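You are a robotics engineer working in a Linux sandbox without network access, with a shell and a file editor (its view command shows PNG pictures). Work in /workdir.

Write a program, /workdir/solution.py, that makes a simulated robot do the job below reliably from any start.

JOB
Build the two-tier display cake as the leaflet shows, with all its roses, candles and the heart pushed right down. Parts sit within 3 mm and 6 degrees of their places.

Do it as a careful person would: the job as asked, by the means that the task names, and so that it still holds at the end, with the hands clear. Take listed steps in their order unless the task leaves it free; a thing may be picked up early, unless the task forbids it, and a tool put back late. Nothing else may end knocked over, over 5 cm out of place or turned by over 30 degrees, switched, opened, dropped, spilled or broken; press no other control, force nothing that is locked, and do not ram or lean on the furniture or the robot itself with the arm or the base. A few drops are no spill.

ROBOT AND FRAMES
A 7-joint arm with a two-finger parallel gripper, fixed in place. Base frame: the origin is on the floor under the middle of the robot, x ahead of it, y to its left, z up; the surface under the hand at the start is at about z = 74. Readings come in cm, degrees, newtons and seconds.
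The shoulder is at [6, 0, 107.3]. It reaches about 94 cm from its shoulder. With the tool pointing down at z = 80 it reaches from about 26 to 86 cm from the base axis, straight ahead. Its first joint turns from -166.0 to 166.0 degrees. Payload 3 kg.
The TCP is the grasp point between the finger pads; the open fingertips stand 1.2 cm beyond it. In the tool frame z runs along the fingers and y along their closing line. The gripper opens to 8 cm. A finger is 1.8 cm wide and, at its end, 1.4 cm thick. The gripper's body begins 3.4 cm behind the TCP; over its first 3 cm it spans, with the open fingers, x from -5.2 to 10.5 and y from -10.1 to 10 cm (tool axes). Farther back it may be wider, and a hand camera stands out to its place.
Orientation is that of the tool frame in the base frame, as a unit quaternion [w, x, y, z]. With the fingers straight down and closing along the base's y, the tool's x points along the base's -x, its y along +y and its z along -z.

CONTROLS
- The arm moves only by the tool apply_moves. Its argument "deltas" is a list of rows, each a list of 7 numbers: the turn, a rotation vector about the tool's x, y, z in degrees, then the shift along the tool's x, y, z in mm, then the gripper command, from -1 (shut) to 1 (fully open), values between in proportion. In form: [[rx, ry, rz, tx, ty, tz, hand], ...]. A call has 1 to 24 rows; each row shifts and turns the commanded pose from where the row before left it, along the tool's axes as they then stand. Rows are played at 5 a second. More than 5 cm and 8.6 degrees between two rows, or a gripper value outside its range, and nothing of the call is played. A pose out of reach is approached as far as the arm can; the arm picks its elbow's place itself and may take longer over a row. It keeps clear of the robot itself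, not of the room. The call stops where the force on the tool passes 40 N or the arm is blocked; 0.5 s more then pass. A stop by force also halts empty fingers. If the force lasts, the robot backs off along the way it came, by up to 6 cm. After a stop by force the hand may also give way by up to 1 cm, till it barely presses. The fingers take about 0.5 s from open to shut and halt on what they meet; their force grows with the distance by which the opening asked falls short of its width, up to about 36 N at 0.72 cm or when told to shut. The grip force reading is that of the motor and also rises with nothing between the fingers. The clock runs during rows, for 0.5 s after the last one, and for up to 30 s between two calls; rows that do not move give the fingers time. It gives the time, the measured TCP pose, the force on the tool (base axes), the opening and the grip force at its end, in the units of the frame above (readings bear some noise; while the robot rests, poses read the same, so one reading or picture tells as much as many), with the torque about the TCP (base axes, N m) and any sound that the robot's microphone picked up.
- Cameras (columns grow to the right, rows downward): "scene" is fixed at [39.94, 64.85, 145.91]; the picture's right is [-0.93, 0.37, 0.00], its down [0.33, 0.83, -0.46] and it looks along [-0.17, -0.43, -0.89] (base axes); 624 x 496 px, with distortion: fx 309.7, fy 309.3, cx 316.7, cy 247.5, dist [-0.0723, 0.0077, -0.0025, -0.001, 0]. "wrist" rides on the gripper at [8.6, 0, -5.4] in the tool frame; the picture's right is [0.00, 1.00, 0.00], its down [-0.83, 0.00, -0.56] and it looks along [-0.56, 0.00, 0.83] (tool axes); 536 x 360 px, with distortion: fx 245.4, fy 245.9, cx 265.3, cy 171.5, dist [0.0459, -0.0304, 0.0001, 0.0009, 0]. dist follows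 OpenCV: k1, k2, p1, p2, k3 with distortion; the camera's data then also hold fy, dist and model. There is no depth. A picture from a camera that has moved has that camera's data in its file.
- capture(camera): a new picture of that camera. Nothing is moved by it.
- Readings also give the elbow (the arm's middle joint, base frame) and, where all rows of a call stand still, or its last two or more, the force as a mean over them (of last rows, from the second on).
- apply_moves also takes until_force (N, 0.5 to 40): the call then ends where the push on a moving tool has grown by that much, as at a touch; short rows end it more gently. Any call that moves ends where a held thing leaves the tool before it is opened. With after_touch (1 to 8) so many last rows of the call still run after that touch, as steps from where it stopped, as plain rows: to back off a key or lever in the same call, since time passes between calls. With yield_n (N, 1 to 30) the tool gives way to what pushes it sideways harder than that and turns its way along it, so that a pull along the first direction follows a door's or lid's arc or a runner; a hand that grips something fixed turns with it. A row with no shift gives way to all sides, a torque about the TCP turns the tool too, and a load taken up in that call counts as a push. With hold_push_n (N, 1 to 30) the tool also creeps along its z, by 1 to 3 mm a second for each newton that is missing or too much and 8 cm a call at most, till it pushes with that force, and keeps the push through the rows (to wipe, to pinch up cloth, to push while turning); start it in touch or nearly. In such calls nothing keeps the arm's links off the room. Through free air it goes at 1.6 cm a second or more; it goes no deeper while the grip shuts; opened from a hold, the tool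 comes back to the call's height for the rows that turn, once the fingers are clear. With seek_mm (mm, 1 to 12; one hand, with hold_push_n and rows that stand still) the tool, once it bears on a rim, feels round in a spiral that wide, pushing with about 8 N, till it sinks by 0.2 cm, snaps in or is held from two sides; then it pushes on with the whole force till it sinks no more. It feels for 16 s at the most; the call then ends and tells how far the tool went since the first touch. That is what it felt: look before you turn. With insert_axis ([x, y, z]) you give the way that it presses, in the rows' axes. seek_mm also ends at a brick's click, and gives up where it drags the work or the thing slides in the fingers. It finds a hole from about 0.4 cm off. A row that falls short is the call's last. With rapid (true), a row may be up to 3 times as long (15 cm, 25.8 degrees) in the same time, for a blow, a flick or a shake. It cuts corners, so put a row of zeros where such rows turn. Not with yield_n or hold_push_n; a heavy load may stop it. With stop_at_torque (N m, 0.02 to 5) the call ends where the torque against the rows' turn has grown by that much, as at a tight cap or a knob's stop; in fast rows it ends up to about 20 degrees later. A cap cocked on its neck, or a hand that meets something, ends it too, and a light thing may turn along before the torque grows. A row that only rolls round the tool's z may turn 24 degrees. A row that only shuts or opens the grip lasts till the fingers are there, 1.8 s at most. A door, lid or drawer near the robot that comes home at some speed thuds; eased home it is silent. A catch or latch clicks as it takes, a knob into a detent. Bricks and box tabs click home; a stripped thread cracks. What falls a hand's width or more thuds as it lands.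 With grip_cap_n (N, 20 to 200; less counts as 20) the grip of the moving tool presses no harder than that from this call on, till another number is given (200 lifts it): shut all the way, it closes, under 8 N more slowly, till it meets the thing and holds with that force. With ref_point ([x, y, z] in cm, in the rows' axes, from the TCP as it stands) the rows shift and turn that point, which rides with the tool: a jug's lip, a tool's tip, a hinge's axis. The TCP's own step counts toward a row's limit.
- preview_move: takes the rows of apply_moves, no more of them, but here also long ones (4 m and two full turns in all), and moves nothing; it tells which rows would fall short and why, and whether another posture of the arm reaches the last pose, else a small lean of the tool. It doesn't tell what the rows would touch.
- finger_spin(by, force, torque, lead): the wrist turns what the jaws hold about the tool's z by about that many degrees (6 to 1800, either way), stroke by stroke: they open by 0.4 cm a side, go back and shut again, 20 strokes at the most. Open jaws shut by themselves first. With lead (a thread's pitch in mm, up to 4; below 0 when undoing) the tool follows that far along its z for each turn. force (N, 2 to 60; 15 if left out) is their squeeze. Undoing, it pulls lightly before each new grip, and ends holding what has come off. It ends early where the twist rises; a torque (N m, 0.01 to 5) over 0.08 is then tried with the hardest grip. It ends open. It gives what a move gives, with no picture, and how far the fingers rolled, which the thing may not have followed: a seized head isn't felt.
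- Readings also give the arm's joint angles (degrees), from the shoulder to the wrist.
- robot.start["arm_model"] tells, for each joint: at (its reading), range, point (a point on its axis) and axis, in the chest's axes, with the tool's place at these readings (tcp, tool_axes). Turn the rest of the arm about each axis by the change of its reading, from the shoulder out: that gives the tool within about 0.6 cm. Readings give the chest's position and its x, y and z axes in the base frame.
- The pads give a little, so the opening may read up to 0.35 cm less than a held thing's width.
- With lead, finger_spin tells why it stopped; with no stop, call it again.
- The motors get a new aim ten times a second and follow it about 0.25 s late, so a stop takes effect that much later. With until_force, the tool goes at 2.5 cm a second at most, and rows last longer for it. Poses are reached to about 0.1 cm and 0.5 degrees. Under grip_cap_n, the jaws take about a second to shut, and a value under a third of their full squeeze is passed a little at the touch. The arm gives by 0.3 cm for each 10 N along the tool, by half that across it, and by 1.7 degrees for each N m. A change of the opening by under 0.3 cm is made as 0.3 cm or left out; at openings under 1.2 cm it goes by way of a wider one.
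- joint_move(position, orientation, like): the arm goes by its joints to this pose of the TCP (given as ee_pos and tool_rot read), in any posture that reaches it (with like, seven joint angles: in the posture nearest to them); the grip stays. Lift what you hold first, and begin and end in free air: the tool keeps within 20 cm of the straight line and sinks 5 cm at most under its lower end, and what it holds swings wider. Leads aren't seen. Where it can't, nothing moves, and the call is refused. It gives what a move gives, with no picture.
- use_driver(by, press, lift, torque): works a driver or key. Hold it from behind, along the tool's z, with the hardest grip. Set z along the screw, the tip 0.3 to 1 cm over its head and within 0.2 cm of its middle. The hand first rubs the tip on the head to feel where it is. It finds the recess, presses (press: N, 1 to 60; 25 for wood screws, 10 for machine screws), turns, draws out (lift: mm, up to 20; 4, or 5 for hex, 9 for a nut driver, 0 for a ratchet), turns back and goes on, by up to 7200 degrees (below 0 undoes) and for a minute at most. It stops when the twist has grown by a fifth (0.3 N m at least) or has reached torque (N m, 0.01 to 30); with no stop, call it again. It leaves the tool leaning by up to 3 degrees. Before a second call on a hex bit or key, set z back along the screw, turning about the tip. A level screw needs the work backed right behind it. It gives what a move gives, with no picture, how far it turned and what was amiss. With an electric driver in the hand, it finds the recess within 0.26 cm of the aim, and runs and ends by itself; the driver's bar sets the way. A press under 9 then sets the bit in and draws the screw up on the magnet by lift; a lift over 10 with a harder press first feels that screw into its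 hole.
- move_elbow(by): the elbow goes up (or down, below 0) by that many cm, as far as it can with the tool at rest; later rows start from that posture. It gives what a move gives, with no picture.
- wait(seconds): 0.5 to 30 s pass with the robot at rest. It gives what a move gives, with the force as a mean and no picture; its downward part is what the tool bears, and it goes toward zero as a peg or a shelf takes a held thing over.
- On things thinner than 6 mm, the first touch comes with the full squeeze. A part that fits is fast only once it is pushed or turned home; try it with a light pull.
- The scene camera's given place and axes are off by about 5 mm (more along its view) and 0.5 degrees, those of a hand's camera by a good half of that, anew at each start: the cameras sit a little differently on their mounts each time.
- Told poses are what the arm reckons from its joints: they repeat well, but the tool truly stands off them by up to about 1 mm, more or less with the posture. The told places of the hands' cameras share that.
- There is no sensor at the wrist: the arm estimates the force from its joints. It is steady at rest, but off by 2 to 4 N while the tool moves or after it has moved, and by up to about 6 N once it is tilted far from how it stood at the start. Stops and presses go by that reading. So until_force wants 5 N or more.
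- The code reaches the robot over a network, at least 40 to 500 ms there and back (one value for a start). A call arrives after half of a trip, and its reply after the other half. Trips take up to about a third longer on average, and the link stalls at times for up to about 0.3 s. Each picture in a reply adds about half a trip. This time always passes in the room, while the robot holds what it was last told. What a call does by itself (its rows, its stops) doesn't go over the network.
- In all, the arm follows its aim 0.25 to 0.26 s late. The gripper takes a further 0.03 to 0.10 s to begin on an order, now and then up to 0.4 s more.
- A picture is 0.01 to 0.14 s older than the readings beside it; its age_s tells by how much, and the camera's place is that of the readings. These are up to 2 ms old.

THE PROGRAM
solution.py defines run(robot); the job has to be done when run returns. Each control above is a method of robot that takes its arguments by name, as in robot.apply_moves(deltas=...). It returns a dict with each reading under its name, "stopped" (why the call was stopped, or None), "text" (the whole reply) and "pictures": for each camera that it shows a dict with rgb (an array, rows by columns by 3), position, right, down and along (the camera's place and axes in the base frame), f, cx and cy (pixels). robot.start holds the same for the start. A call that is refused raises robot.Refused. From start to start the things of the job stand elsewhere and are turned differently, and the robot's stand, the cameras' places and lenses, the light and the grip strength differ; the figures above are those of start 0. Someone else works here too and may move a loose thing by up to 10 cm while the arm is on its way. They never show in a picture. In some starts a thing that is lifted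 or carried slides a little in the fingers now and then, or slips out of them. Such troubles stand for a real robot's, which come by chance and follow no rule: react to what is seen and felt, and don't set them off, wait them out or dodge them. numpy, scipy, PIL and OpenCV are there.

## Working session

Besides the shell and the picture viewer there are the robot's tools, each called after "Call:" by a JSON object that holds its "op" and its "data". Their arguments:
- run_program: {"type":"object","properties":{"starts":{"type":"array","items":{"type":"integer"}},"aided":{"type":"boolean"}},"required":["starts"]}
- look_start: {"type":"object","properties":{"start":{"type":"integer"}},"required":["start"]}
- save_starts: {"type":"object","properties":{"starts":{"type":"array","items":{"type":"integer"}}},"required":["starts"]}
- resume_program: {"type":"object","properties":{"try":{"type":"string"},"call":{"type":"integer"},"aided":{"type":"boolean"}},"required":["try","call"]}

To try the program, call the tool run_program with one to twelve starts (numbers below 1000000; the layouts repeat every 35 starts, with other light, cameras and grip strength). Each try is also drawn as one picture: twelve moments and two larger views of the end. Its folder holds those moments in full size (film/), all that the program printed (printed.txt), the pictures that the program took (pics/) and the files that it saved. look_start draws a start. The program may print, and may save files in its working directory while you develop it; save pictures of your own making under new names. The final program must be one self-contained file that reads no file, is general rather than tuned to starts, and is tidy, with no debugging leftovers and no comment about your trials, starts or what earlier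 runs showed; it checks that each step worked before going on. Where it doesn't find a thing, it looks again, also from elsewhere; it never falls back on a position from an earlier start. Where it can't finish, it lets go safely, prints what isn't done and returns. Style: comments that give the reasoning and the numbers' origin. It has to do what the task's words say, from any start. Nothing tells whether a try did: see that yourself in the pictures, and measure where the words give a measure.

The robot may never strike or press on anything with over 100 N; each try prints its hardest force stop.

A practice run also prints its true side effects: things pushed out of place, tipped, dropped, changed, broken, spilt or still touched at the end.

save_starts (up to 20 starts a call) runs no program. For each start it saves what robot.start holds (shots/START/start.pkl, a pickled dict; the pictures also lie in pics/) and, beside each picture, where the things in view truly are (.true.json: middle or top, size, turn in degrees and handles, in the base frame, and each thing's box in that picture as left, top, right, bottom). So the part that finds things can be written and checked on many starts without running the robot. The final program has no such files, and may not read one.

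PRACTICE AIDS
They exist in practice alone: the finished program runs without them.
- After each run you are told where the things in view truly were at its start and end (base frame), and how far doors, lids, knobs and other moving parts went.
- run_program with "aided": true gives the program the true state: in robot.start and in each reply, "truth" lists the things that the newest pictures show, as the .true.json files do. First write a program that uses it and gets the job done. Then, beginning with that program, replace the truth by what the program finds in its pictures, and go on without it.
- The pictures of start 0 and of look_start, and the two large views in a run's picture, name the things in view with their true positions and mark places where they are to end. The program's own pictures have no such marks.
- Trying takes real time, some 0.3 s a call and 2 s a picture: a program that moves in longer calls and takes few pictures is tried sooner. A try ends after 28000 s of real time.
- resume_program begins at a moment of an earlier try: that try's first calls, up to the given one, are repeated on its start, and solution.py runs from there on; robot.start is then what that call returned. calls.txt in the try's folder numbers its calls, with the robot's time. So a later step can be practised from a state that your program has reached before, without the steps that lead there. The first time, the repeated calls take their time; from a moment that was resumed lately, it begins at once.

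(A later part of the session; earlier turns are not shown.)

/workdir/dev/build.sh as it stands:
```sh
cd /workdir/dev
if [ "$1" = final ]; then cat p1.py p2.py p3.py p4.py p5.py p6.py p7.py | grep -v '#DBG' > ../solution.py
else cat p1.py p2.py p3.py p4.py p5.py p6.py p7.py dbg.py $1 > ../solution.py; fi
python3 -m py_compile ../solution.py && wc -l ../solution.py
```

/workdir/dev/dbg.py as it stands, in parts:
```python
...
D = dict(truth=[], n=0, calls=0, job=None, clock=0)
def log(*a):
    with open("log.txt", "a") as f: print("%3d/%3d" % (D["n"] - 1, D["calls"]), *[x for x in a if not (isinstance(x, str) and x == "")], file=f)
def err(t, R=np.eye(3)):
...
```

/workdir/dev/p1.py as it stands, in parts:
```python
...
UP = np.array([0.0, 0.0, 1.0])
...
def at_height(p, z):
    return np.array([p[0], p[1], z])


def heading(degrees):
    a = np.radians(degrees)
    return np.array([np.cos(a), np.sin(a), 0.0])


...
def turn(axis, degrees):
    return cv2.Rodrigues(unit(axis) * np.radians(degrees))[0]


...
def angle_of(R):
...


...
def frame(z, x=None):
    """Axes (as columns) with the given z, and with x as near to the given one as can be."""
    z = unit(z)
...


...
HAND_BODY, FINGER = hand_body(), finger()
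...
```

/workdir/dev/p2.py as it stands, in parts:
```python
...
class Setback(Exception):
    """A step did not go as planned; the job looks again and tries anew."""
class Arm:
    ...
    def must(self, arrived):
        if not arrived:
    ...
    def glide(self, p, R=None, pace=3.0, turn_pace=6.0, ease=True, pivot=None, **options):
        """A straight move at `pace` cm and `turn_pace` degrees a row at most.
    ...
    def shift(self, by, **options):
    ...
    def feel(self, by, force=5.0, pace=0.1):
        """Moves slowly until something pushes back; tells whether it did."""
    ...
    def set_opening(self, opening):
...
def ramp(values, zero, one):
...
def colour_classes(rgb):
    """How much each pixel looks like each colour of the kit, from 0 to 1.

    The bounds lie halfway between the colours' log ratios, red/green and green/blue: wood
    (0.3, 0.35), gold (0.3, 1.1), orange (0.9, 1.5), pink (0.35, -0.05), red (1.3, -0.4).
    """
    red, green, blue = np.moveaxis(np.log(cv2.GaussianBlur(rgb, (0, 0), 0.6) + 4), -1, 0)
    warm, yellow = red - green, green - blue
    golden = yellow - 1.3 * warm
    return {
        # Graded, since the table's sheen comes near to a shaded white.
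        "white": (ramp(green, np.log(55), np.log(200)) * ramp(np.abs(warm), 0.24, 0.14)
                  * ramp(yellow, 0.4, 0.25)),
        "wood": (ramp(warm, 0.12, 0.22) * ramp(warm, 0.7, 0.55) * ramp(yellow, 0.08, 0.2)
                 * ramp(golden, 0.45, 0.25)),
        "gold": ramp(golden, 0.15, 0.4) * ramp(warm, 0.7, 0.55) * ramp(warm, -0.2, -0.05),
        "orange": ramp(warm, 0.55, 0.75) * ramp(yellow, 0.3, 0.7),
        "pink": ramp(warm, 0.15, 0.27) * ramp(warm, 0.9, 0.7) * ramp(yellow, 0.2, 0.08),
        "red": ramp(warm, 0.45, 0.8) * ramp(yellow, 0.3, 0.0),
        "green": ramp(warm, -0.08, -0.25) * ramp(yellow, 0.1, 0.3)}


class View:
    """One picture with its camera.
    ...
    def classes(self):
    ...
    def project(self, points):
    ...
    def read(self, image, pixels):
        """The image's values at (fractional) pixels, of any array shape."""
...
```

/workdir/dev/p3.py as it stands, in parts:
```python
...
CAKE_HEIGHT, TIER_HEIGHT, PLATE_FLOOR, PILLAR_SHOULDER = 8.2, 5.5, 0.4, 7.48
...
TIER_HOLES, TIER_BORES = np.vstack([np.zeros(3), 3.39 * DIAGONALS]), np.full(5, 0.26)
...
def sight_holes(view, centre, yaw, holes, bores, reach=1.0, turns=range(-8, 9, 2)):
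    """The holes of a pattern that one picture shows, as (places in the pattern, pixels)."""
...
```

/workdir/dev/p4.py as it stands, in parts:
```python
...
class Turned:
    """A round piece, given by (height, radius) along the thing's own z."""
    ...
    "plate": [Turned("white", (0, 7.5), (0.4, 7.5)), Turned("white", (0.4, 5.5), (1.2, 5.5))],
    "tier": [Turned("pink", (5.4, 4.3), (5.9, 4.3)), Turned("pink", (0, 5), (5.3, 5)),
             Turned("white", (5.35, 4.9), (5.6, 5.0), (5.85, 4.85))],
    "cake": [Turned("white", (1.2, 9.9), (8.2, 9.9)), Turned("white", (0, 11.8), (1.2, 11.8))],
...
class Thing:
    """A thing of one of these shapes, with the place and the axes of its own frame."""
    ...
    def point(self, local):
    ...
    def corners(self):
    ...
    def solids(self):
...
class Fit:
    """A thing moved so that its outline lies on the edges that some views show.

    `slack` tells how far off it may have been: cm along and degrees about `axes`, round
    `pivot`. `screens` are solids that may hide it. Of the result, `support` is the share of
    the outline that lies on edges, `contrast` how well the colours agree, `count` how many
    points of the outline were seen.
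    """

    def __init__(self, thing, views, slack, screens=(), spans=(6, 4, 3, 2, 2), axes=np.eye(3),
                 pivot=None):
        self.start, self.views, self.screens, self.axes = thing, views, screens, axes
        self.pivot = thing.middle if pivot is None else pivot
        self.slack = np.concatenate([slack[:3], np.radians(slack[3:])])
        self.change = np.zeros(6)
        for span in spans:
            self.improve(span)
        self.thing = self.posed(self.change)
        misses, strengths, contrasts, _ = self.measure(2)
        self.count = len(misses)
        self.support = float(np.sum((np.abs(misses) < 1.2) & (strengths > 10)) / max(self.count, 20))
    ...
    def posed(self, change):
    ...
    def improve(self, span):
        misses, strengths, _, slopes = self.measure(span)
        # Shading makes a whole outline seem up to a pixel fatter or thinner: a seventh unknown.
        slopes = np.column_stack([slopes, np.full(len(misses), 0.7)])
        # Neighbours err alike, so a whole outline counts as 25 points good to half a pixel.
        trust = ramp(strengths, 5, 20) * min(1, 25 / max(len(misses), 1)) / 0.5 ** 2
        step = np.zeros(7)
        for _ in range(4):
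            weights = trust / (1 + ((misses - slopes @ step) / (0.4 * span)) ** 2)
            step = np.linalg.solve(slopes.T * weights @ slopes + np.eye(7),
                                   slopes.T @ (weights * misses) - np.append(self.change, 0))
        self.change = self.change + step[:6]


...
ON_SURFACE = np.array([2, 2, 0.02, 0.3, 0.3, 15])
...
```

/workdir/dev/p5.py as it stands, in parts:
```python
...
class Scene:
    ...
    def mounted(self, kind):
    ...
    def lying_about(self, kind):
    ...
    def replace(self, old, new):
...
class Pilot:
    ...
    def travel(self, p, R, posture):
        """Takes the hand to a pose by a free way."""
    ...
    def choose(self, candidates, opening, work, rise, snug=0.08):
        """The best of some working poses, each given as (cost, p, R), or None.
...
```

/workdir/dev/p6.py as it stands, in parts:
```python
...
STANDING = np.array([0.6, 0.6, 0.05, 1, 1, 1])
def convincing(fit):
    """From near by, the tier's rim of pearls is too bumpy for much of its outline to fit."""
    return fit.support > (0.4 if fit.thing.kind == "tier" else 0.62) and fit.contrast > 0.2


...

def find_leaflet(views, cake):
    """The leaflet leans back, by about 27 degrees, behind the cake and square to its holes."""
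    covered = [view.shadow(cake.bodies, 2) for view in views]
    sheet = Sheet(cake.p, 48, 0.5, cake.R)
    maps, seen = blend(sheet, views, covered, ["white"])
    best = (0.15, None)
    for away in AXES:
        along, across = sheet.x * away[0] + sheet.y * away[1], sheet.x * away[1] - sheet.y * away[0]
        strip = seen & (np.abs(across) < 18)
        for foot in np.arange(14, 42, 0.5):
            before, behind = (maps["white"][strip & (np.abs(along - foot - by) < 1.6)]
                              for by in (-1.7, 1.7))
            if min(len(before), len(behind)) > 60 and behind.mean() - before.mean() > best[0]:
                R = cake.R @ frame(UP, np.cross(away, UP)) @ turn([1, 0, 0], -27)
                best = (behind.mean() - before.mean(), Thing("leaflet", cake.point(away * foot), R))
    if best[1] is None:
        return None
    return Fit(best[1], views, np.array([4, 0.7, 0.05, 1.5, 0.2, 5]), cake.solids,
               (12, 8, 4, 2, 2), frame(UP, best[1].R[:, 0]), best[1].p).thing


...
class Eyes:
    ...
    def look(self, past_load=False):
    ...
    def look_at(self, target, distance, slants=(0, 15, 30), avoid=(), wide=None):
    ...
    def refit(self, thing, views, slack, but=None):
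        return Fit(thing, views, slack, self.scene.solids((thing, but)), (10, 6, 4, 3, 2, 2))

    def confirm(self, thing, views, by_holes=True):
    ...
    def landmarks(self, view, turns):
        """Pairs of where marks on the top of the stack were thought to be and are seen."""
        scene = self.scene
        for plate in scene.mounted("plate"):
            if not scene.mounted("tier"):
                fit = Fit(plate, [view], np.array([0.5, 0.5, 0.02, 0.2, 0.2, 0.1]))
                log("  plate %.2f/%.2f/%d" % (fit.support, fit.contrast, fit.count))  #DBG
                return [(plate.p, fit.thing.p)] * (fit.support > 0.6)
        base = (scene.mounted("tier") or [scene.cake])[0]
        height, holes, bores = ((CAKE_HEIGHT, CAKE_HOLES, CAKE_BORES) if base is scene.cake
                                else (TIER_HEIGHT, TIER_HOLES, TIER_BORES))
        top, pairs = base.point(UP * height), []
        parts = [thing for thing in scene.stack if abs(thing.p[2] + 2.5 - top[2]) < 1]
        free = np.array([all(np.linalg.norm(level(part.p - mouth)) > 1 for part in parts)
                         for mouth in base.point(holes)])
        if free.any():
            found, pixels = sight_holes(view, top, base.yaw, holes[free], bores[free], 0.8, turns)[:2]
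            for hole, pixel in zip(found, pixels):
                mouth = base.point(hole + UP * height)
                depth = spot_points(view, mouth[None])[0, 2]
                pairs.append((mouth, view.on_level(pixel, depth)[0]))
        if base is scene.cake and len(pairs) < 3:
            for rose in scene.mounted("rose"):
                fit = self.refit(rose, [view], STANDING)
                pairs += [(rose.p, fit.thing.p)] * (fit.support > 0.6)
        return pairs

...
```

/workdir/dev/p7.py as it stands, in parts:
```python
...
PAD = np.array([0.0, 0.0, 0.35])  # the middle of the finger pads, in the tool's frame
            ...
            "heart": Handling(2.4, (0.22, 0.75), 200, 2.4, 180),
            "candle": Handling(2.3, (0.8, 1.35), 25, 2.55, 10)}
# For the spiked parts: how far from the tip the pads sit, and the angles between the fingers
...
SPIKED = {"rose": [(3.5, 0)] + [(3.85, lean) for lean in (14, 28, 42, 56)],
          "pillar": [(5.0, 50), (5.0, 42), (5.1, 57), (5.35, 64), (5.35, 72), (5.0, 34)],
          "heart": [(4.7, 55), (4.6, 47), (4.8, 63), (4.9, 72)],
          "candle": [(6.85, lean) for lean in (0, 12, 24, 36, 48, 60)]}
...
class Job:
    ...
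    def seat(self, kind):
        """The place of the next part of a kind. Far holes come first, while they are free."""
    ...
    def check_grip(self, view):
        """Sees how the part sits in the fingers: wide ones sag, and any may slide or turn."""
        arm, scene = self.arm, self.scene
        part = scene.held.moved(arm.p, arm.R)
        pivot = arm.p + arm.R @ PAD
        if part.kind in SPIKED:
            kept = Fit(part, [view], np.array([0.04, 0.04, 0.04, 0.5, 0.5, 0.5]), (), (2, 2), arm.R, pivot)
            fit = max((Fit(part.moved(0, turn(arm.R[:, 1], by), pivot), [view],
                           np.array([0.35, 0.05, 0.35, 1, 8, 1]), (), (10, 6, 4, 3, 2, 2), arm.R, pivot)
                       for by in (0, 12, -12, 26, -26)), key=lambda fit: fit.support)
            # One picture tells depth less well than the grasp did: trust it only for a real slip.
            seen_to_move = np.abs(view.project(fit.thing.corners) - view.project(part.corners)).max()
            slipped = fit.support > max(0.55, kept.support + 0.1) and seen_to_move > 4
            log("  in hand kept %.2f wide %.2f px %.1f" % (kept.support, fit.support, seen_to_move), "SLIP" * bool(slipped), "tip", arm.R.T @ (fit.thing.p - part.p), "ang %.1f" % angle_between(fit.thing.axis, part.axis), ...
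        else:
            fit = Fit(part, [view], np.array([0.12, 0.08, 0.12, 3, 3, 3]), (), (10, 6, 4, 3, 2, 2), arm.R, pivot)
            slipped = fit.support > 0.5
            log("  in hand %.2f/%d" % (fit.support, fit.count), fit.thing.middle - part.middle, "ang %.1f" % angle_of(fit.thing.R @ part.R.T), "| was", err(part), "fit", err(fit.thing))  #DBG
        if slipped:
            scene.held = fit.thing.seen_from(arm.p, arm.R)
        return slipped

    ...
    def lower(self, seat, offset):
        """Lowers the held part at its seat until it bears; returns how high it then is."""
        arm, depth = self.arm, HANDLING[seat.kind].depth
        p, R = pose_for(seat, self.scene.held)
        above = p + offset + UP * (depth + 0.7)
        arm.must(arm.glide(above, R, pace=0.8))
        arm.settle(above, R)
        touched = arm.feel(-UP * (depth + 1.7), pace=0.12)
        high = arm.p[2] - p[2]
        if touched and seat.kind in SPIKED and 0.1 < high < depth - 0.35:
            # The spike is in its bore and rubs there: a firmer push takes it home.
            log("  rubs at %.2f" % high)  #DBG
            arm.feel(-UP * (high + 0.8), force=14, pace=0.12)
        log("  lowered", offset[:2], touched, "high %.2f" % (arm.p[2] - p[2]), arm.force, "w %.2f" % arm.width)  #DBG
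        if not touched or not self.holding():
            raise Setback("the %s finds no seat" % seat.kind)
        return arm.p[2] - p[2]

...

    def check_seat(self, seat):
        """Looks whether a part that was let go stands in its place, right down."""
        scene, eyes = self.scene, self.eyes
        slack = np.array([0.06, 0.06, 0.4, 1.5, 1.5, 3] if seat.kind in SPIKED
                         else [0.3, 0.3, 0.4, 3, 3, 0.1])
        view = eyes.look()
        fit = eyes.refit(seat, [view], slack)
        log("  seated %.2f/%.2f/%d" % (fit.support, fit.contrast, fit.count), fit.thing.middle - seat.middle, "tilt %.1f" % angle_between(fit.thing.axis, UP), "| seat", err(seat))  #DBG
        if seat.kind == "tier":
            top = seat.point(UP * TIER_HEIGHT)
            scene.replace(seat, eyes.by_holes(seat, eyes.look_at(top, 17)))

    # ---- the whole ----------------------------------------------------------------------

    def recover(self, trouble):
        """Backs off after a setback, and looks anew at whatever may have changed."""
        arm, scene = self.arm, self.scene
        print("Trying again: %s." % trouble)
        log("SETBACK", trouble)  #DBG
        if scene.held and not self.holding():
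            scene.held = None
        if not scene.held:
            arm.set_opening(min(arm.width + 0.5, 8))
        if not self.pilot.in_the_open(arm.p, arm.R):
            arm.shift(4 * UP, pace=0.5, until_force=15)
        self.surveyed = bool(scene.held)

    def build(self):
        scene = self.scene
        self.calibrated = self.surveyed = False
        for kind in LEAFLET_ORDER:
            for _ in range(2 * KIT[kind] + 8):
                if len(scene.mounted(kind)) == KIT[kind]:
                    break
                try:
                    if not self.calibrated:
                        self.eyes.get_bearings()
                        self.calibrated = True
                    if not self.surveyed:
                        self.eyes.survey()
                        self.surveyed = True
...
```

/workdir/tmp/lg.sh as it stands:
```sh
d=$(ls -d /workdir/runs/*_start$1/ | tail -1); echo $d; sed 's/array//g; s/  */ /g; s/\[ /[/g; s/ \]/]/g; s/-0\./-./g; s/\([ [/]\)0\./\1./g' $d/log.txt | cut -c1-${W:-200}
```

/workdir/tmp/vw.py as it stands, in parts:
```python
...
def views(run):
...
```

```bash
cd /workdir && python3 - <<'E'
s=open('dev/p4.py').read()
s=s.replace('Turned("white", (5.35, 4.9), (5.6, 5.0), (5.85, 4.85))','Turned("white", (5.35, 4.78), (5.6, 4.87), (5.85, 4.72))')
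open('dev/p4.py','w').write(s)
s=open('dev/p6.py').read()
s=s.replace('''    """From near by, the tier's rim of pearls is too bumpy for much of its outline to fit."""
    return fit.support > (0.4 if fit.thing.kind == "tier" else 0.62) and fit.contrast > 0.2
''','''    return fit.support > 0.62 and fit.contrast > 0.2
''')
open('dev/p6.py','w').write(s)
E
bash dev/build.sh; cat >> tmp/tt.py <<'E'
    f=Fit(t,[v],ON_SURFACE*.4,v.sc.solids(v.sc.lying_about('tier'))); print('    ',f.support,f.contrast,f.thing.p-t.p)
E
OMP_NUM_THREADS=1 python3 tmp/tt.py | grep '^  '
```

```text
2082 ../solution.py
     1.0 0.6499765371272821 [-0.07 -0.03 -0.  ]
     1.0 0.6290749241280047 [ 0.04 -0.06 -0.  ]
     0.7878787878787878 0.7443814626048234 [-0.14 -0.16 -0.  ]
     0.95 0.9243921502493322 [ 0.07 -0.09  0.  ]
     1.0 0.46217867269598206 [-0.05 -0.07 -0.  ]
     0.5217391304347826 0.0141891194718377 [ 0.23  0.15 -0.  ]
     1.0 0.0006511837405144303 [-0.05  0.   -0.  ]
     1.0 0.001101526224630734 [-0.07  0.   -0.  ]
```

Call:
{"op": "run_program", "data": {"starts": [2,0], "aided": true}}

```text
start 2: the program ran to its end; ended at 752 s after 365 calls; force stops 0; side effects: none; picture: runs/029_start2/film.png
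truly, at the start (base frame, cm): cake pillar middle [53.3, 34.3, 75.1], turned -118.0 degrees; sugar rose middle [65.3, -25.7, 76.7], turned -101.0 degrees; cake pillar middle [35.3, 21.2, 75.1], turned -86.0 degrees; sugar rose middle [64.3, -30.8, 76.7], turned -101.0 degrees; cake pillar middle [35.2, 0.6, 75.1], turned -142.0 degrees; sugar rose middle [63.2, -35.9, 76.7], turned -101.0 degrees; cake pillar middle [44.7, 24.7, 75.1], turned -41.0 degrees; sugar rose middle [70.4, -26.8, 76.7], turned -101.0 degrees; separator plate middle [70.0, 25.0, 77.6], turned -46.0 degrees; top tier middle [75.3, 8.8, 76.7], turned -90.0 degrees; heart topper middle [46.5, -22.2, 74.6], turned -106.0 degrees; cake candle middle [69.4, -31.9, 78.9], turned -101.0 degrees; cake candle middle [68.3, -36.9, 78.9], turned -101.0 degrees; cake candle middle [75.5, -27.8, 78.9], turned -101.0 degrees; cake candle middle [74.5, -32.9, 78.9], turned -101.0 degrees; display cake middle [63.6, -8.0, 78.1], turned -90.0 degrees
truly, at the end (base frame, cm): cake pillar middle [68.0, -12.4, 83.9], turned -141.0 degrees; sugar rose middle [63.6, -0.3, 81.9], turned -111.0 degrees; cake pillar middle [68.0, -3.6, 83.9], turned -88.0 degrees; cake pillar middle [59.3, -12.4, 83.9], turned 179.0 degrees; sugar rose middle [63.6, -15.8, 81.9], turned 70.0 degrees; cake pillar middle [59.2, -3.7, 83.9], turned 29.0 degrees; sugar rose middle [55.8, -8.0, 81.9], turned 109.0 degrees; separator plate middle [63.7, -8.0, 87.8], turned -90.0 degrees; top tier middle [75.3, 8.8, 76.7], turned -90.0 degrees; heart topper middle [46.5, -22.2, 74.6], turned -106.0 degrees; cake candle middle [69.4, -31.9, 78.9], turned -101.0 degrees; cake candle middle [68.3, -36.9, 78.9], turned -101.0 degrees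; cake candle middle [75.5, -27.8, 78.9], turned -101.0 degrees; cake candle middle [74.5, -32.9, 78.9], turned -101.0 degrees; display cake middle [63.6, -8.0, 78.1], turned -90.0 degrees; pillar block middle [54.6, 16.5, 75.5], turned -90.0 degrees
Trying again: the tier is not where it was.
Trying again: the tier is not where it was.
Trying again: the tier is not where it was.
Trying again: the tier is not where it was.
Trying again: the tier is not where it was.
Trying again: the tier is not where it was.
Trying again: the tier is not where it was.
Trying again: the tier is not where it was.
Trying again: the tier is not where it was.
Trying again: the tier is not where it was.
Not in place: 1 of 1 tier, 1 of 1 heart, 4 of 4 candle.

start 0: the program ran to its end; ended at 967 s after 543 calls; force stops 0; side effects: none; picture: runs/029_start0/film.png
truly, at the start (base frame, cm): cake pillar middle [29.9, 43.0, 75.1], turned -109.0 degrees; sugar rose middle [63.3, 28.5, 76.7], turned -18.0 degrees; cake pillar middle [41.7, 62.4, 75.1], turned -12.0 degrees; sugar rose middle [68.3, 26.9, 76.7], turned -18.0 degrees; cake pillar middle [45.7, 36.6, 75.1], turned -140.0 degrees; sugar rose middle [73.2, 25.3, 76.7], turned -18.0 degrees; cake pillar middle [12.4, 67.3, 75.1], turned 110.0 degrees; sugar rose middle [64.9, 33.5, 76.7], turned -18.0 degrees; separator plate middle [36.0, 75.8, 77.6], turned -31.0 degrees; top tier middle [50.6, 70.1, 76.7], turned -45.0 degrees; heart topper middle [56.2, 17.3, 74.6], turned -114.0 degrees; cake candle middle [69.9, 31.9, 78.9], turned -18.0 degrees; cake candle middle [74.8, 30.3, 78.9], turned -18.0 degrees; cake candle middle [66.5, 38.4, 78.9], turned -18.0 degrees; cake candle middle [71.5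, 36.8, 78.9], turned -18.0 degrees; display cake middle [54.2, 49.9, 78.1], turned -45.0 degrees
truly, at the end (base frame, cm): cake pillar middle [54.3, 56.2, 83.9], turned 74.0 degrees; sugar rose middle [59.8, 55.5, 81.9], turned -64.0 degrees; cake pillar middle [48.0, 50.1, 83.9], turned -110.0 degrees; sugar rose middle [48.8, 55.6, 81.9], turned 86.0 degrees; cake pillar middle [54.2, 43.8, 83.9], turned -162.0 degrees; sugar rose middle [59.7, 44.4, 81.9], turned -103.0 degrees; sugar rose middle [48.6, 44.5, 81.9], turned 153.0 degrees; separator plate middle [54.3, 50.0, 87.8], turned 134.0 degrees; top tier middle [54.4, 49.9, 90.3], turned 48.0 degrees; heart topper middle [54.4, 49.9, 95.5], turned 135.0 degrees; cake candle middle [57.8, 50.0, 95.0], turned 8.0 degrees; cake candle middle [54.2, 53.3, 95.0], turned 116.0 degrees; cake candle middle [51.0, 49.8, 95.0], turned -2.0 degrees; cake candle middle [54.6, 46.5, 95.0], turned 67.0 degrees; display cake middle [54.2, 50.0, 78.1], turned -46.0 degrees; pillar block middle [30.5, 60.9, 75.5], turned -45.0 degrees
Trying again: the tier is not where it was.
Trying again: the tier is not where it was.
The cake is built.
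```

```bash
cd /workdir && python3 - <<'E'
s=open('dev/p4.py').read()
s=s.replace('''Turned("pink", (0, 5), (5.3, 5)),
             Turned("white", (5.35, 4.78)''','''Turned("pale", (0, 5), (5, 5), (5.3, 4.85)),
             Turned("pale", (5.35, 4.78)''')
open('dev/p4.py','w').write(s)
s=open('dev/p2.py').read()
s=s.replace('''    return {
        # Graded''','''    classes = {
        # Graded''').replace('''ramp(yellow, 0.1, 0.3)}
''','''ramp(yellow, 0.1, 0.3)}
    # The tier's outline is now its pink side, now its rim of white pearls.
    return dict(classes, pale=np.maximum(classes["white"], classes["pink"]))
''')
open('dev/p2.py','w').write(s)
E
bash dev/build.sh; OMP_NUM_THREADS=1 python3 tmp/tt.py | grep '^  '; bash tmp/lg.sh 0 | sed -n '/fetch tier/,$p' | grep -vE "survey|walls|sites| cake |^ *[0-9]+/ *[0-9]+ (tier|plate|block|bar|riser|heart|candle) " | cut -c1-200 | tail -62
```

```text
2084 ../solution.py
     1.0 0.8016640652027608 [-0.07 -0.03 -0.  ]
     1.0 0.7585870854076895 [ 0.07 -0.08  0.  ]
     0.7878787878787878 0.7462376025458729 [-0.15 -0.18 -0.  ]
     0.9 0.8813489300409856 [ 0.07 -0.09  0.  ]
     1.0 0.5436584625461106 [-0.05 -0.01  0.  ]
 72/348 holes 5 [-.03 -.01] yaw -44.9 rms .13
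 72/353 grip w 4.83 [-.04 .07 -.08] [2.95 -2.41 2.86]
 73/356 in hand .92/84 [. .03 .06] ang 3.3 | was e[.02 -.12 -.02] t0/3 y0.1 fit e[.03 -.09 .04] t3/3 y-.9
 74/364 in hand .76/86 [.04 .07 -.08] ang 2.0 | was e[.09 -.19 .1] t0/2 y-2.3 fit e[.13 -.11 .03] t2/2 y-3.3
 74/364 place cost .2
 74/368 lowered [. .] True high .01 [1.4 .1 .2] w 4.67
 75/371 seated .67/-.06/75 [-.01 .04 -.66] tilt 5.4 | seat e[.01 -.06 .08] t0/0 y-3.4
 76/373 holes 5 [.12 -.08] yaw -42.0 rms .12
 76/373 fetch heart [2.07]
 77/375 confirm heart .86/.89/166 [-.23 .14 .01] e[.04 -.08 -.01] t93/93 y0.4
 77/375 pick cost 1.4 lean 47 tilt 46 camz .72
 78/379 confirm heart .82/.85/204 [.02 .02 .] e[.05 -.06 -.01] t93/93 y0.5
 78/384 grip w .41 [.04 -.06 -.01] [1.37 -2.38 -1.43]
 79/389 stack 4 [. .02] turn .07 res .02
 80/395 in hand kept .95 wide .95 px 1.3 tip [-.07 -.03 .02] ang .1 | was e[-. -.05 .02] t0/0 y-.2 fit e[-.06 -.09 .03] t0/0 y-.4
 80/395 place cost .4
 80/400 lowered [. .] True high -.06 [3.3 -1.1 -.1] w .41
 81/403 seated .80/.75/141 [.1 -.03 -.05] tilt 2.1 | seat e[-.07 -.13 -.02] t0/0 y-.3
 81/403 fetch candle [.25 .24 .25 .22]
 82/407 confirm candle 1.00/.76/42 [-.1 -.12 -.] e[.11 -.16 .04] t1/0
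 82/407 pick cost .0 lean 0 tilt 1 camz -.01
 83/411 confirm candle .96/.71/84 [-.04 .05 .] e[.07 -.11 .05] t0/0
 83/416 grip w 1.03 [.01 .03 .04] [.21 -.85 -2.17]
 84/422 stack 2 [.03 -.02] turn -.05 res .00
 85/426 in hand kept .91 wide .87 px 8.4 tip [-.44 -.07 .34] ang 1.5 | was e[-.06 -.06 -.04] t0/0 fit e[-.39 -.11 .31] t2/0
 85/426 place cost .2
 85/431 rubs at .15
 85/432 lowered [. .] True high .15 [.6 -1.5 .4] w 1.03
 86/435 seated .93/.45/54 [.03 -.05 .06] tilt .4 | seat e[.05 -.07 -.07] t0/0
 86/435 fetch candle [.25 .25 .25]
 87/438 confirm candle .90/.70/42 [-.16 -.12 -.] e[.04 -.16 .04] t0/0
 87/438 pick cost .0 lean 0 tilt 0 camz -.01
 88/442 confirm candle .92/.58/84 [.02 .03 .01] e[.06 -.14 .05] t0/0
 88/447 grip w 1.03 [.02 .06 .09] [.96 -1.45 -1.]
 89/453 stack 1 [-.03 .01] turn .00 res .00
 90/457 in hand kept .87 wide .86 px 3.1 tip [.07 -.01 .21] ang 2.8 | was e[-.06 -.06 -.07] t0/0 fit e[-.19 -.06 .15] t3/0
 90/457 place cost .1
 90/462 rubs at .13
 90/463 lowered [. .] True high .14 [.5 -1.7 1.2] w 1.03
 91/466 seated .95/.61/38 [.06 -.01 -.02] tilt .6 | seat e[.05 -.06 -.07] t0/0
 91/466 fetch candle [.25 .25]
 92/470 confirm candle 1.00/.70/42 [-.06 -.09 -.] e[.13 -.05 .04] t0/0
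 92/470 pick cost .0 lean 0 tilt 0 camz -.01
 93/474 confirm candle .92/.68/83 [-.05 -.03 .] e[.07 -.08 .04] t0/0
 93/479 grip w 1.03 [.04 .01 .04] [-.25 -1.3 -.44]
 94/485 stack 1 [-.03 -.1] turn .00 res .00
 95/489 in hand kept 1.00 wide 1.00 px 1.1 tip [-.08 -.01 .] ang .5 | was e[.08 -.06 -.03] t0/0 fit e[.03 -.08 -.02] t1/0
 95/489 place cost .2
 95/494 rubs at .13
 95/495 lowered [. .] True high .13 [1.3 -.9 .5] w 1.03
 96/498 seated .95/.59/83 [.05 -. .19] tilt .2 | seat e[.08 -.13 -.07] t0/0
 96/498 fetch candle [.25]
 97/502 confirm candle 1.00/.68/43 [-.05 -.09 .] e[.06 -.07 .05] t0/0
 97/502 pick cost .0 lean 0 tilt 0 camz -.01
 98/505 confirm candle .95/.63/85 [-.04 . .] e[.02 -.07 .05] t0/0
 98/510 grip w 1.03 [.05 .01 -.01] [-.33 -1.95 .05]
103/528 stack 1 [.03 .06] turn .00 res .00
104/532 in hand kept .85 wide .93 px 2.6 tip [-.14 -.05 .14] ang .3 | was e[-.01 -.08 -.06] t0/0 fit e[-.17 -.11 .08] t1/0
104/532 place cost .2
104/537 rubs at .18
104/538 lowered [. .] True high .18 [-.6 .2 1.4] w 1.03
105/541 seated .95/.54/84 [. .03 .17] tilt .2 | seat e[.04 -.16 -.07] t0/0
```

```bash
cd /workdir && rm -f tmp/a.png; OMP_NUM_THREADS=1 python3 tmp/vw.py start0 "[72,73,74,75]" 1.25 2; bash tmp/lg.sh 0 | sed -n '/^ 98\/510/,/^103\/528/p' | cut -c1-150
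```

```text
 98/510 grip w 1.03 [.05 .01 -.01] [-.33 -1.95 .05]
 99/516 cake 1.00/.72/90 [.05 .01 .]
100/519 cake .93/.63/139 [.08 .05 .]
101/522 cake .99/.61/78 [.04 .08 -.]
102/526 cake .94/.63/139 [.09 .07 .]
103/528 cake .99/.57/73 [. .02 -.]
```

View /workdir/tmp/a.png

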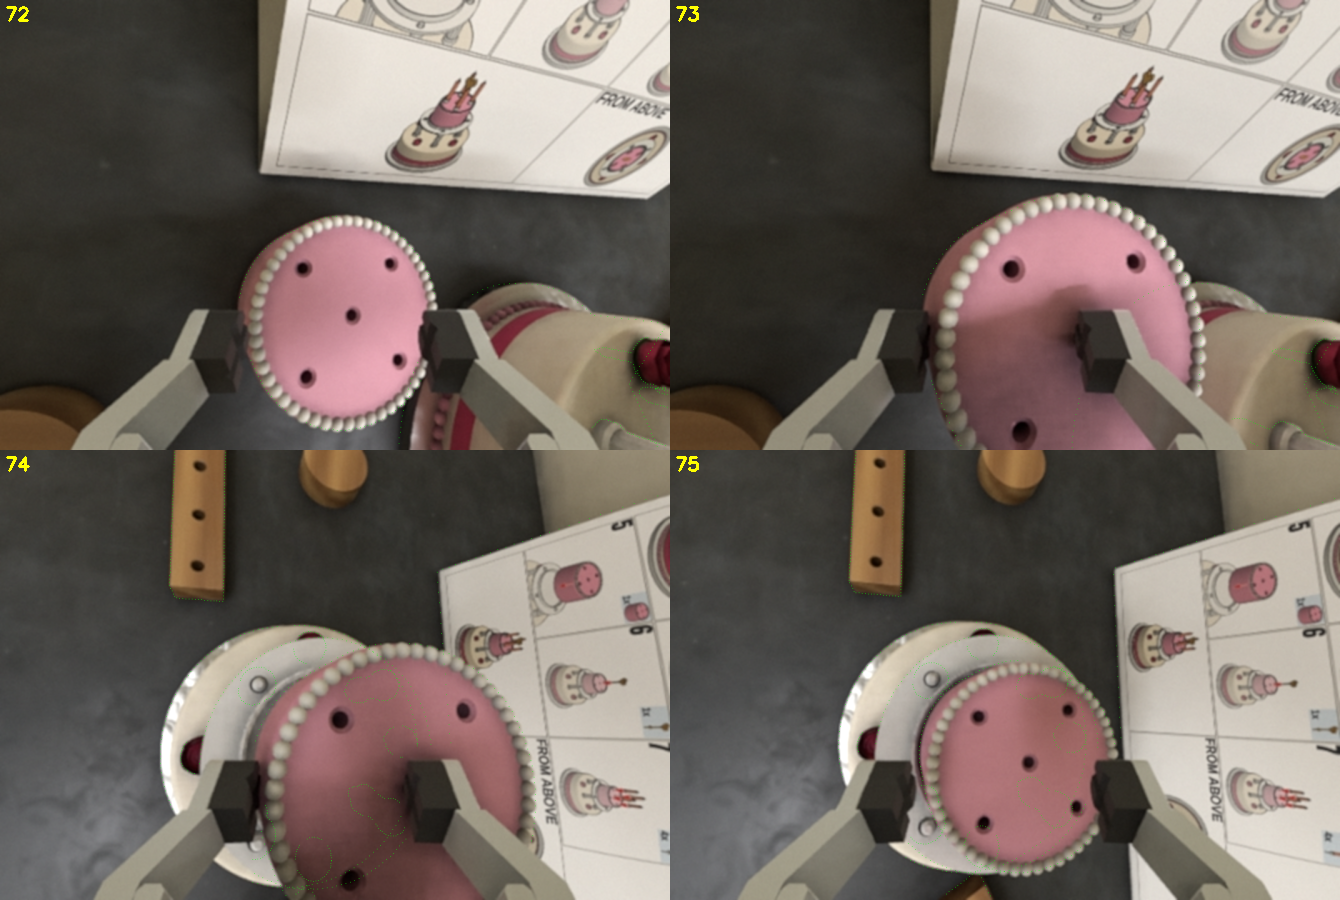

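```bash
cd /workdir && python3 - <<'E'
s=open('dev/p4.py').read()
s=s.replace('''    `pivot`. `screens` are solids that may hide it. Of the result, `support` is the share of
    the outline that lies on edges, `contrast` how well the colours agree, `count` how many
    points of the outline were seen.
    """

    def __init__(self, thing, views, slack, screens=(), spans=(6, 4, 3, 2, 2), axes=np.eye(3),
                 pivot=None):
        self.start, self.views, self.screens, self.axes = thing, views, screens, axes
''','''    `pivot`. `screens` are solids that may hide it; `marks` are points on it (own frame) with
    their pixels in the first view. Of the result, `support` is the share of the outline that
    lies on edges, `contrast` how well the colours agree, `count` how many points were seen.
    """

    def __init__(self, thing, views, slack, screens=(), spans=(6, 4, 3, 2, 2), axes=np.eye(3),
                 pivot=None, marks=None):
        self.start, self.views, self.screens, self.axes = thing, views, screens, axes
        self.marks = marks
''')
s=s.replace('''        step = np.zeros(7)
        for _ in range(4):
''','''        if self.marks:
            places, pixels = self.marks
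            now, *nudged = (self.views[0].project(self.posed(self.change + by).point(places)).ravel()
                            for by in 1e-3 * np.eye(7, 6, -1))
            slopes = np.vstack([slopes, np.column_stack([*(nudged - now) / 1e-3, 0 * now])])
            misses = np.append(misses, pixels.ravel() - now)
            trust = np.append(trust, np.full(len(now), 1 / 0.5 ** 2))
        step = np.zeros(7)
        for _ in range(4):
''')
open('dev/p4.py','w').write(s)
E
bash dev/build.sh; cat > tmp/tt.py <<'E'
exec(open('/workdir/tmp/vw.py').read().split("if __name__")[0])
V=views('029_start0')
for i in [73,74,75,76]:
    v=V[i]; D['truth']=v.r['truth']; t=(v.held or v.sc.mounted('tier'))[0]; R=v.r['R']; pivot=v.r['p']+R@PAD
    print(i,'was',err(t))
    sl=np.array([0.2, 0.1, 0.2, 3, 3, 3])
    f=Fit(t,[v],sl,(),(10,6,4,3,2,2),R,pivot); print('  plain %.2f'%f.support,err(f.thing))
    top=f.thing.point(UP*TIER_HEIGHT)
    h,px=sight_holes(v,top,f.thing.yaw,TIER_HOLES,TIER_BORES,0.6,range(-14,15,2))[:2]
    for dz in (.1,.17):
        g=Fit(t,[v],sl,(),(10,6,4,3,2,2),R,pivot,marks=(h+UP*(TIER_HEIGHT-dz),px)); print('  marks',len(h),'%.2f'%g.support,err(g.thing), (v.project(g.thing.point(h+UP*(TIER_HEIGHT-dz)))-px).ravel())
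E
OMP_NUM_THREADS=1 python3 tmp/tt.py
```

```text
2092 ../solution.py
73 was e[ 0.02 -0.12 -0.02] t0/3 y0.1
  plain 0.89 e[ 0.03 -0.07  0.06] t3/3 y0.1
  marks 2 0.90 e[ 0.04 -0.09  0.02] t3/3 y0.7 [ 0.42 -0.19 -0.18 -0.54]
  marks 2 0.90 e[ 0.04 -0.08  0.05] t3/3 y0.5 [ 0.34 -0.42 -0.64 -0.36]
74 was e[ 0.09 -0.19  0.1 ] t0/2 y-2.3
  plain 0.78 e[ 0.11 -0.12  0.05] t1/2 y-2.1
  marks 2 0.83 e[ 0.13 -0.1  -0.01] t2/2 y0.1 [ 0.44 -0.06  0.09 -0.7 ]
  marks 2 0.81 e[ 0.12 -0.11  0.03] t2/2 y-0.2 [ 0.43 -0.24 -0.24 -0.41]
75 was e[ 0.01 -0.06  0.08] t0/0 y-3.4
  plain 0.91 e[ 0.17 -0.09  0.07] t1/0 y-5.3
  marks 5 0.85 e[ 0.16 -0.1   0.03] t0/0 y0.1 [ 0.36  0.06  0.45 -0.15  0.32  0.    0.59 -0.04  0.36  0.18]
  marks 5 0.84 e[ 0.14 -0.1   0.09] t0/0 y0.1 [ 0.23  0.06  0.42 -0.11  0.21 -0.05  0.29 -0.16  0.22  0.21]
76 was e[ 0.01 -0.06  0.08] t0/0 y-3.4
  plain 0.89 e[ 0.17 -0.16  0.07] t1/0 y-4.1
  marks 5 0.57 e[ 0.18 -0.06  0.06] t2/0 y-0.0 [-0.19 -0.16  0.01 -0.17  0.07 -0.35 -0.03 -0.06  0.12 -0.24]
  marks 5 0.53 e[ 0.18 -0.06  0.11] t2/0 y-0.0 [-0.17 -0.15  0.08 -0.12  0.12 -0.39 -0.05 -0.08  0.11 -0.18]
```

```bash
cd /workdir && python3 - <<'E'
s=open('dev/p7.py').read()
s=s.replace('25, 2.55, 10)','25, 2.45, 10)')
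s=s.replace('''            fit = Fit(part, [view], np.array([0.12, 0.08, 0.12, 3, 3, 3]), (), (10, 6, 4, 3, 2, 2), arm.R, pivot)
''','''            fit = Fit(part, [view], np.array([0.2, 0.1, 0.2, 3, 3, 3]), (), (10, 6, 4, 3, 2, 2), arm.R, pivot,
                      tier_marks(part, view))
''')
s=s.replace('''        high = arm.p[2] - p[2]
        if touched and seat.kind in SPIKED and 0.1 < high < depth - 0.35:
            # The spike is in its bore and rubs there: a firmer push takes it home.
            log("  rubs at %.2f" % high)  #DBG
            arm.feel(-UP * (high + 0.8), force=14, pace=0.12)
        log("  lowered", offset[:2], touched, "high''','''        high = arm.p[2] - p[2]
        if touched and seat.kind in SPIKED and high < depth - 0.35:
            # The spike is in its bore, where it may rub: a firm push takes it right down.
            arm.feel(-UP * (max(high, 0) + 0.8), force=13, pace=0.12)
        log("  lowered", offset[:2], touched, "first %.2f" % high, "high''')
a=s.index('    def check_seat'); b=s.index('    # ---- the whole')
s=s[:a]+'''    def check_seat(self, seat):
        """Looks whether a part that was let go stands in its place, and presses a high one."""
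        scene, eyes = self.scene, self.eyes
        slack = np.array([0.1, 0.1, 0.4, 1.5, 1.5, 3] if seat.kind in SPIKED
                         else [0.3, 0.3, 0.3, 2, 2, 5])
        views = [eyes.look()]
        for attempt in range(3):
            fit = eyes.refit(seat, views, slack)
            off, askew = fit.thing.middle - seat.middle, angle_of(fit.thing.R @ seat.R.T)
            log("  seated %.2f/%.2f/%d" % (fit.support, fit.contrast, fit.count), off, "askew %.1f" % askew, "| seat", err(seat))  #DBG
            if fit.support > 0.6 and np.linalg.norm(off) < 0.3 and askew < 4.5:
                if seat.kind == "tier":
                    scene.replace(seat, Thing("tier", at_height(fit.thing.middle, seat.p[2]),
                                              turn(UP, fit.thing.yaw)))
                return
            if attempt == 1 and fit.support > 0.6 and off[2] > 0.2 and seat.kind in SPIKED:
                self.press(seat, off[2])
                views = []
            # Seen from a slant, a height shows; two such views also tell it from a shift.
            top = at_height(seat.middle, seat.corners[:, 2].max() - 1)
            views.append(eyes.look_at(top, 16, (45, 55, 35), [view.place for view in views]))
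        scene.stack.remove(seat)
        raise Setback("the %s does not sit in its place" % seat.kind)

    def press(self, seat, high):
        """Pushes a part right down with the tips of the shut fingers."""
        arm = self.arm
        top = at_height(seat.p, seat.corners[:, 2].max() + high)
        poses = [(lean / 15, top + UP * (0.3 - (FINGER @ R[2]).min()), R)
                 for lean in (0, 15) for around in range(0, 360, 15)
                 for R in [frame(-UP, heading(around)) @ turn([0, 1, 0], lean)]]
        station = self.pilot.choose(poses, 0.0, [seat], 4.0)
        if station:
            arm.set_opening(0)
            self.pilot.travel(station.p + UP * station.rise, station.R, station.posture)
            arm.must(arm.glide(station.p + 0.5 * UP, station.R, pace=1.0))
            arm.feel(-UP * (high + 1.8), force=15, pace=0.12)
            arm.shift(4 * UP, pace=1.0)

'''+s[b:]
open('dev/p7.py','w').write(s)
s=open('dev/p6.py').read()
s=s.replace('''def find_leaflet''','''def tier_marks(thing, view):
    """The tier's holes that a view shows, with their pixels: only they show its turn."""
    if thing.kind != "tier":
        return None
    holes, pixels = sight_holes(view, thing.point(UP * TIER_HEIGHT), thing.yaw, TIER_HOLES,
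                                TIER_BORES, 0.8, range(-16, 17, 2))[:2]
    return (holes + UP * (TIER_HEIGHT - 0.13), pixels) if len(holes) else None


def find_leaflet''',1)
s=s.replace('''        return Fit(thing, views, slack, self.scene.solids((thing, but)), (10, 6, 4, 3, 2, 2))
''','''        return Fit(thing, views, slack, self.scene.solids((thing, but)), (10, 6, 4, 3, 2, 2),
                   marks=tier_marks(thing, views[0]) if thing in self.scene.stack else None)
''')
s=s.replace('''        if base is scene.cake and len(pairs) < 3:
            for rose in scene.mounted("rose"):
                fit = self.refit(rose, [view], STANDING)
                pairs += [(rose.p, fit.thing.p)] * (fit.support > 0.6)
        return pairs''','''        if len(pairs) < 2 + (base is scene.cake):
            # Most holes are filled by now: the roses' heads serve instead, or the tier's rim.
            for thing in scene.mounted("rose") if base is scene.cake else [base]:
                fit = Fit(thing, [view], STANDING * [1, 1, 1, 0.1, 0.1, 1], scene.solids([thing]))
                pairs += [(thing.p, fit.thing.p)] * (fit.support > 0.6)
        return pairs''')
open('dev/p6.py','w').write(s)
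E
bash dev/build.sh
```

```text
2130 ../solution.py
```

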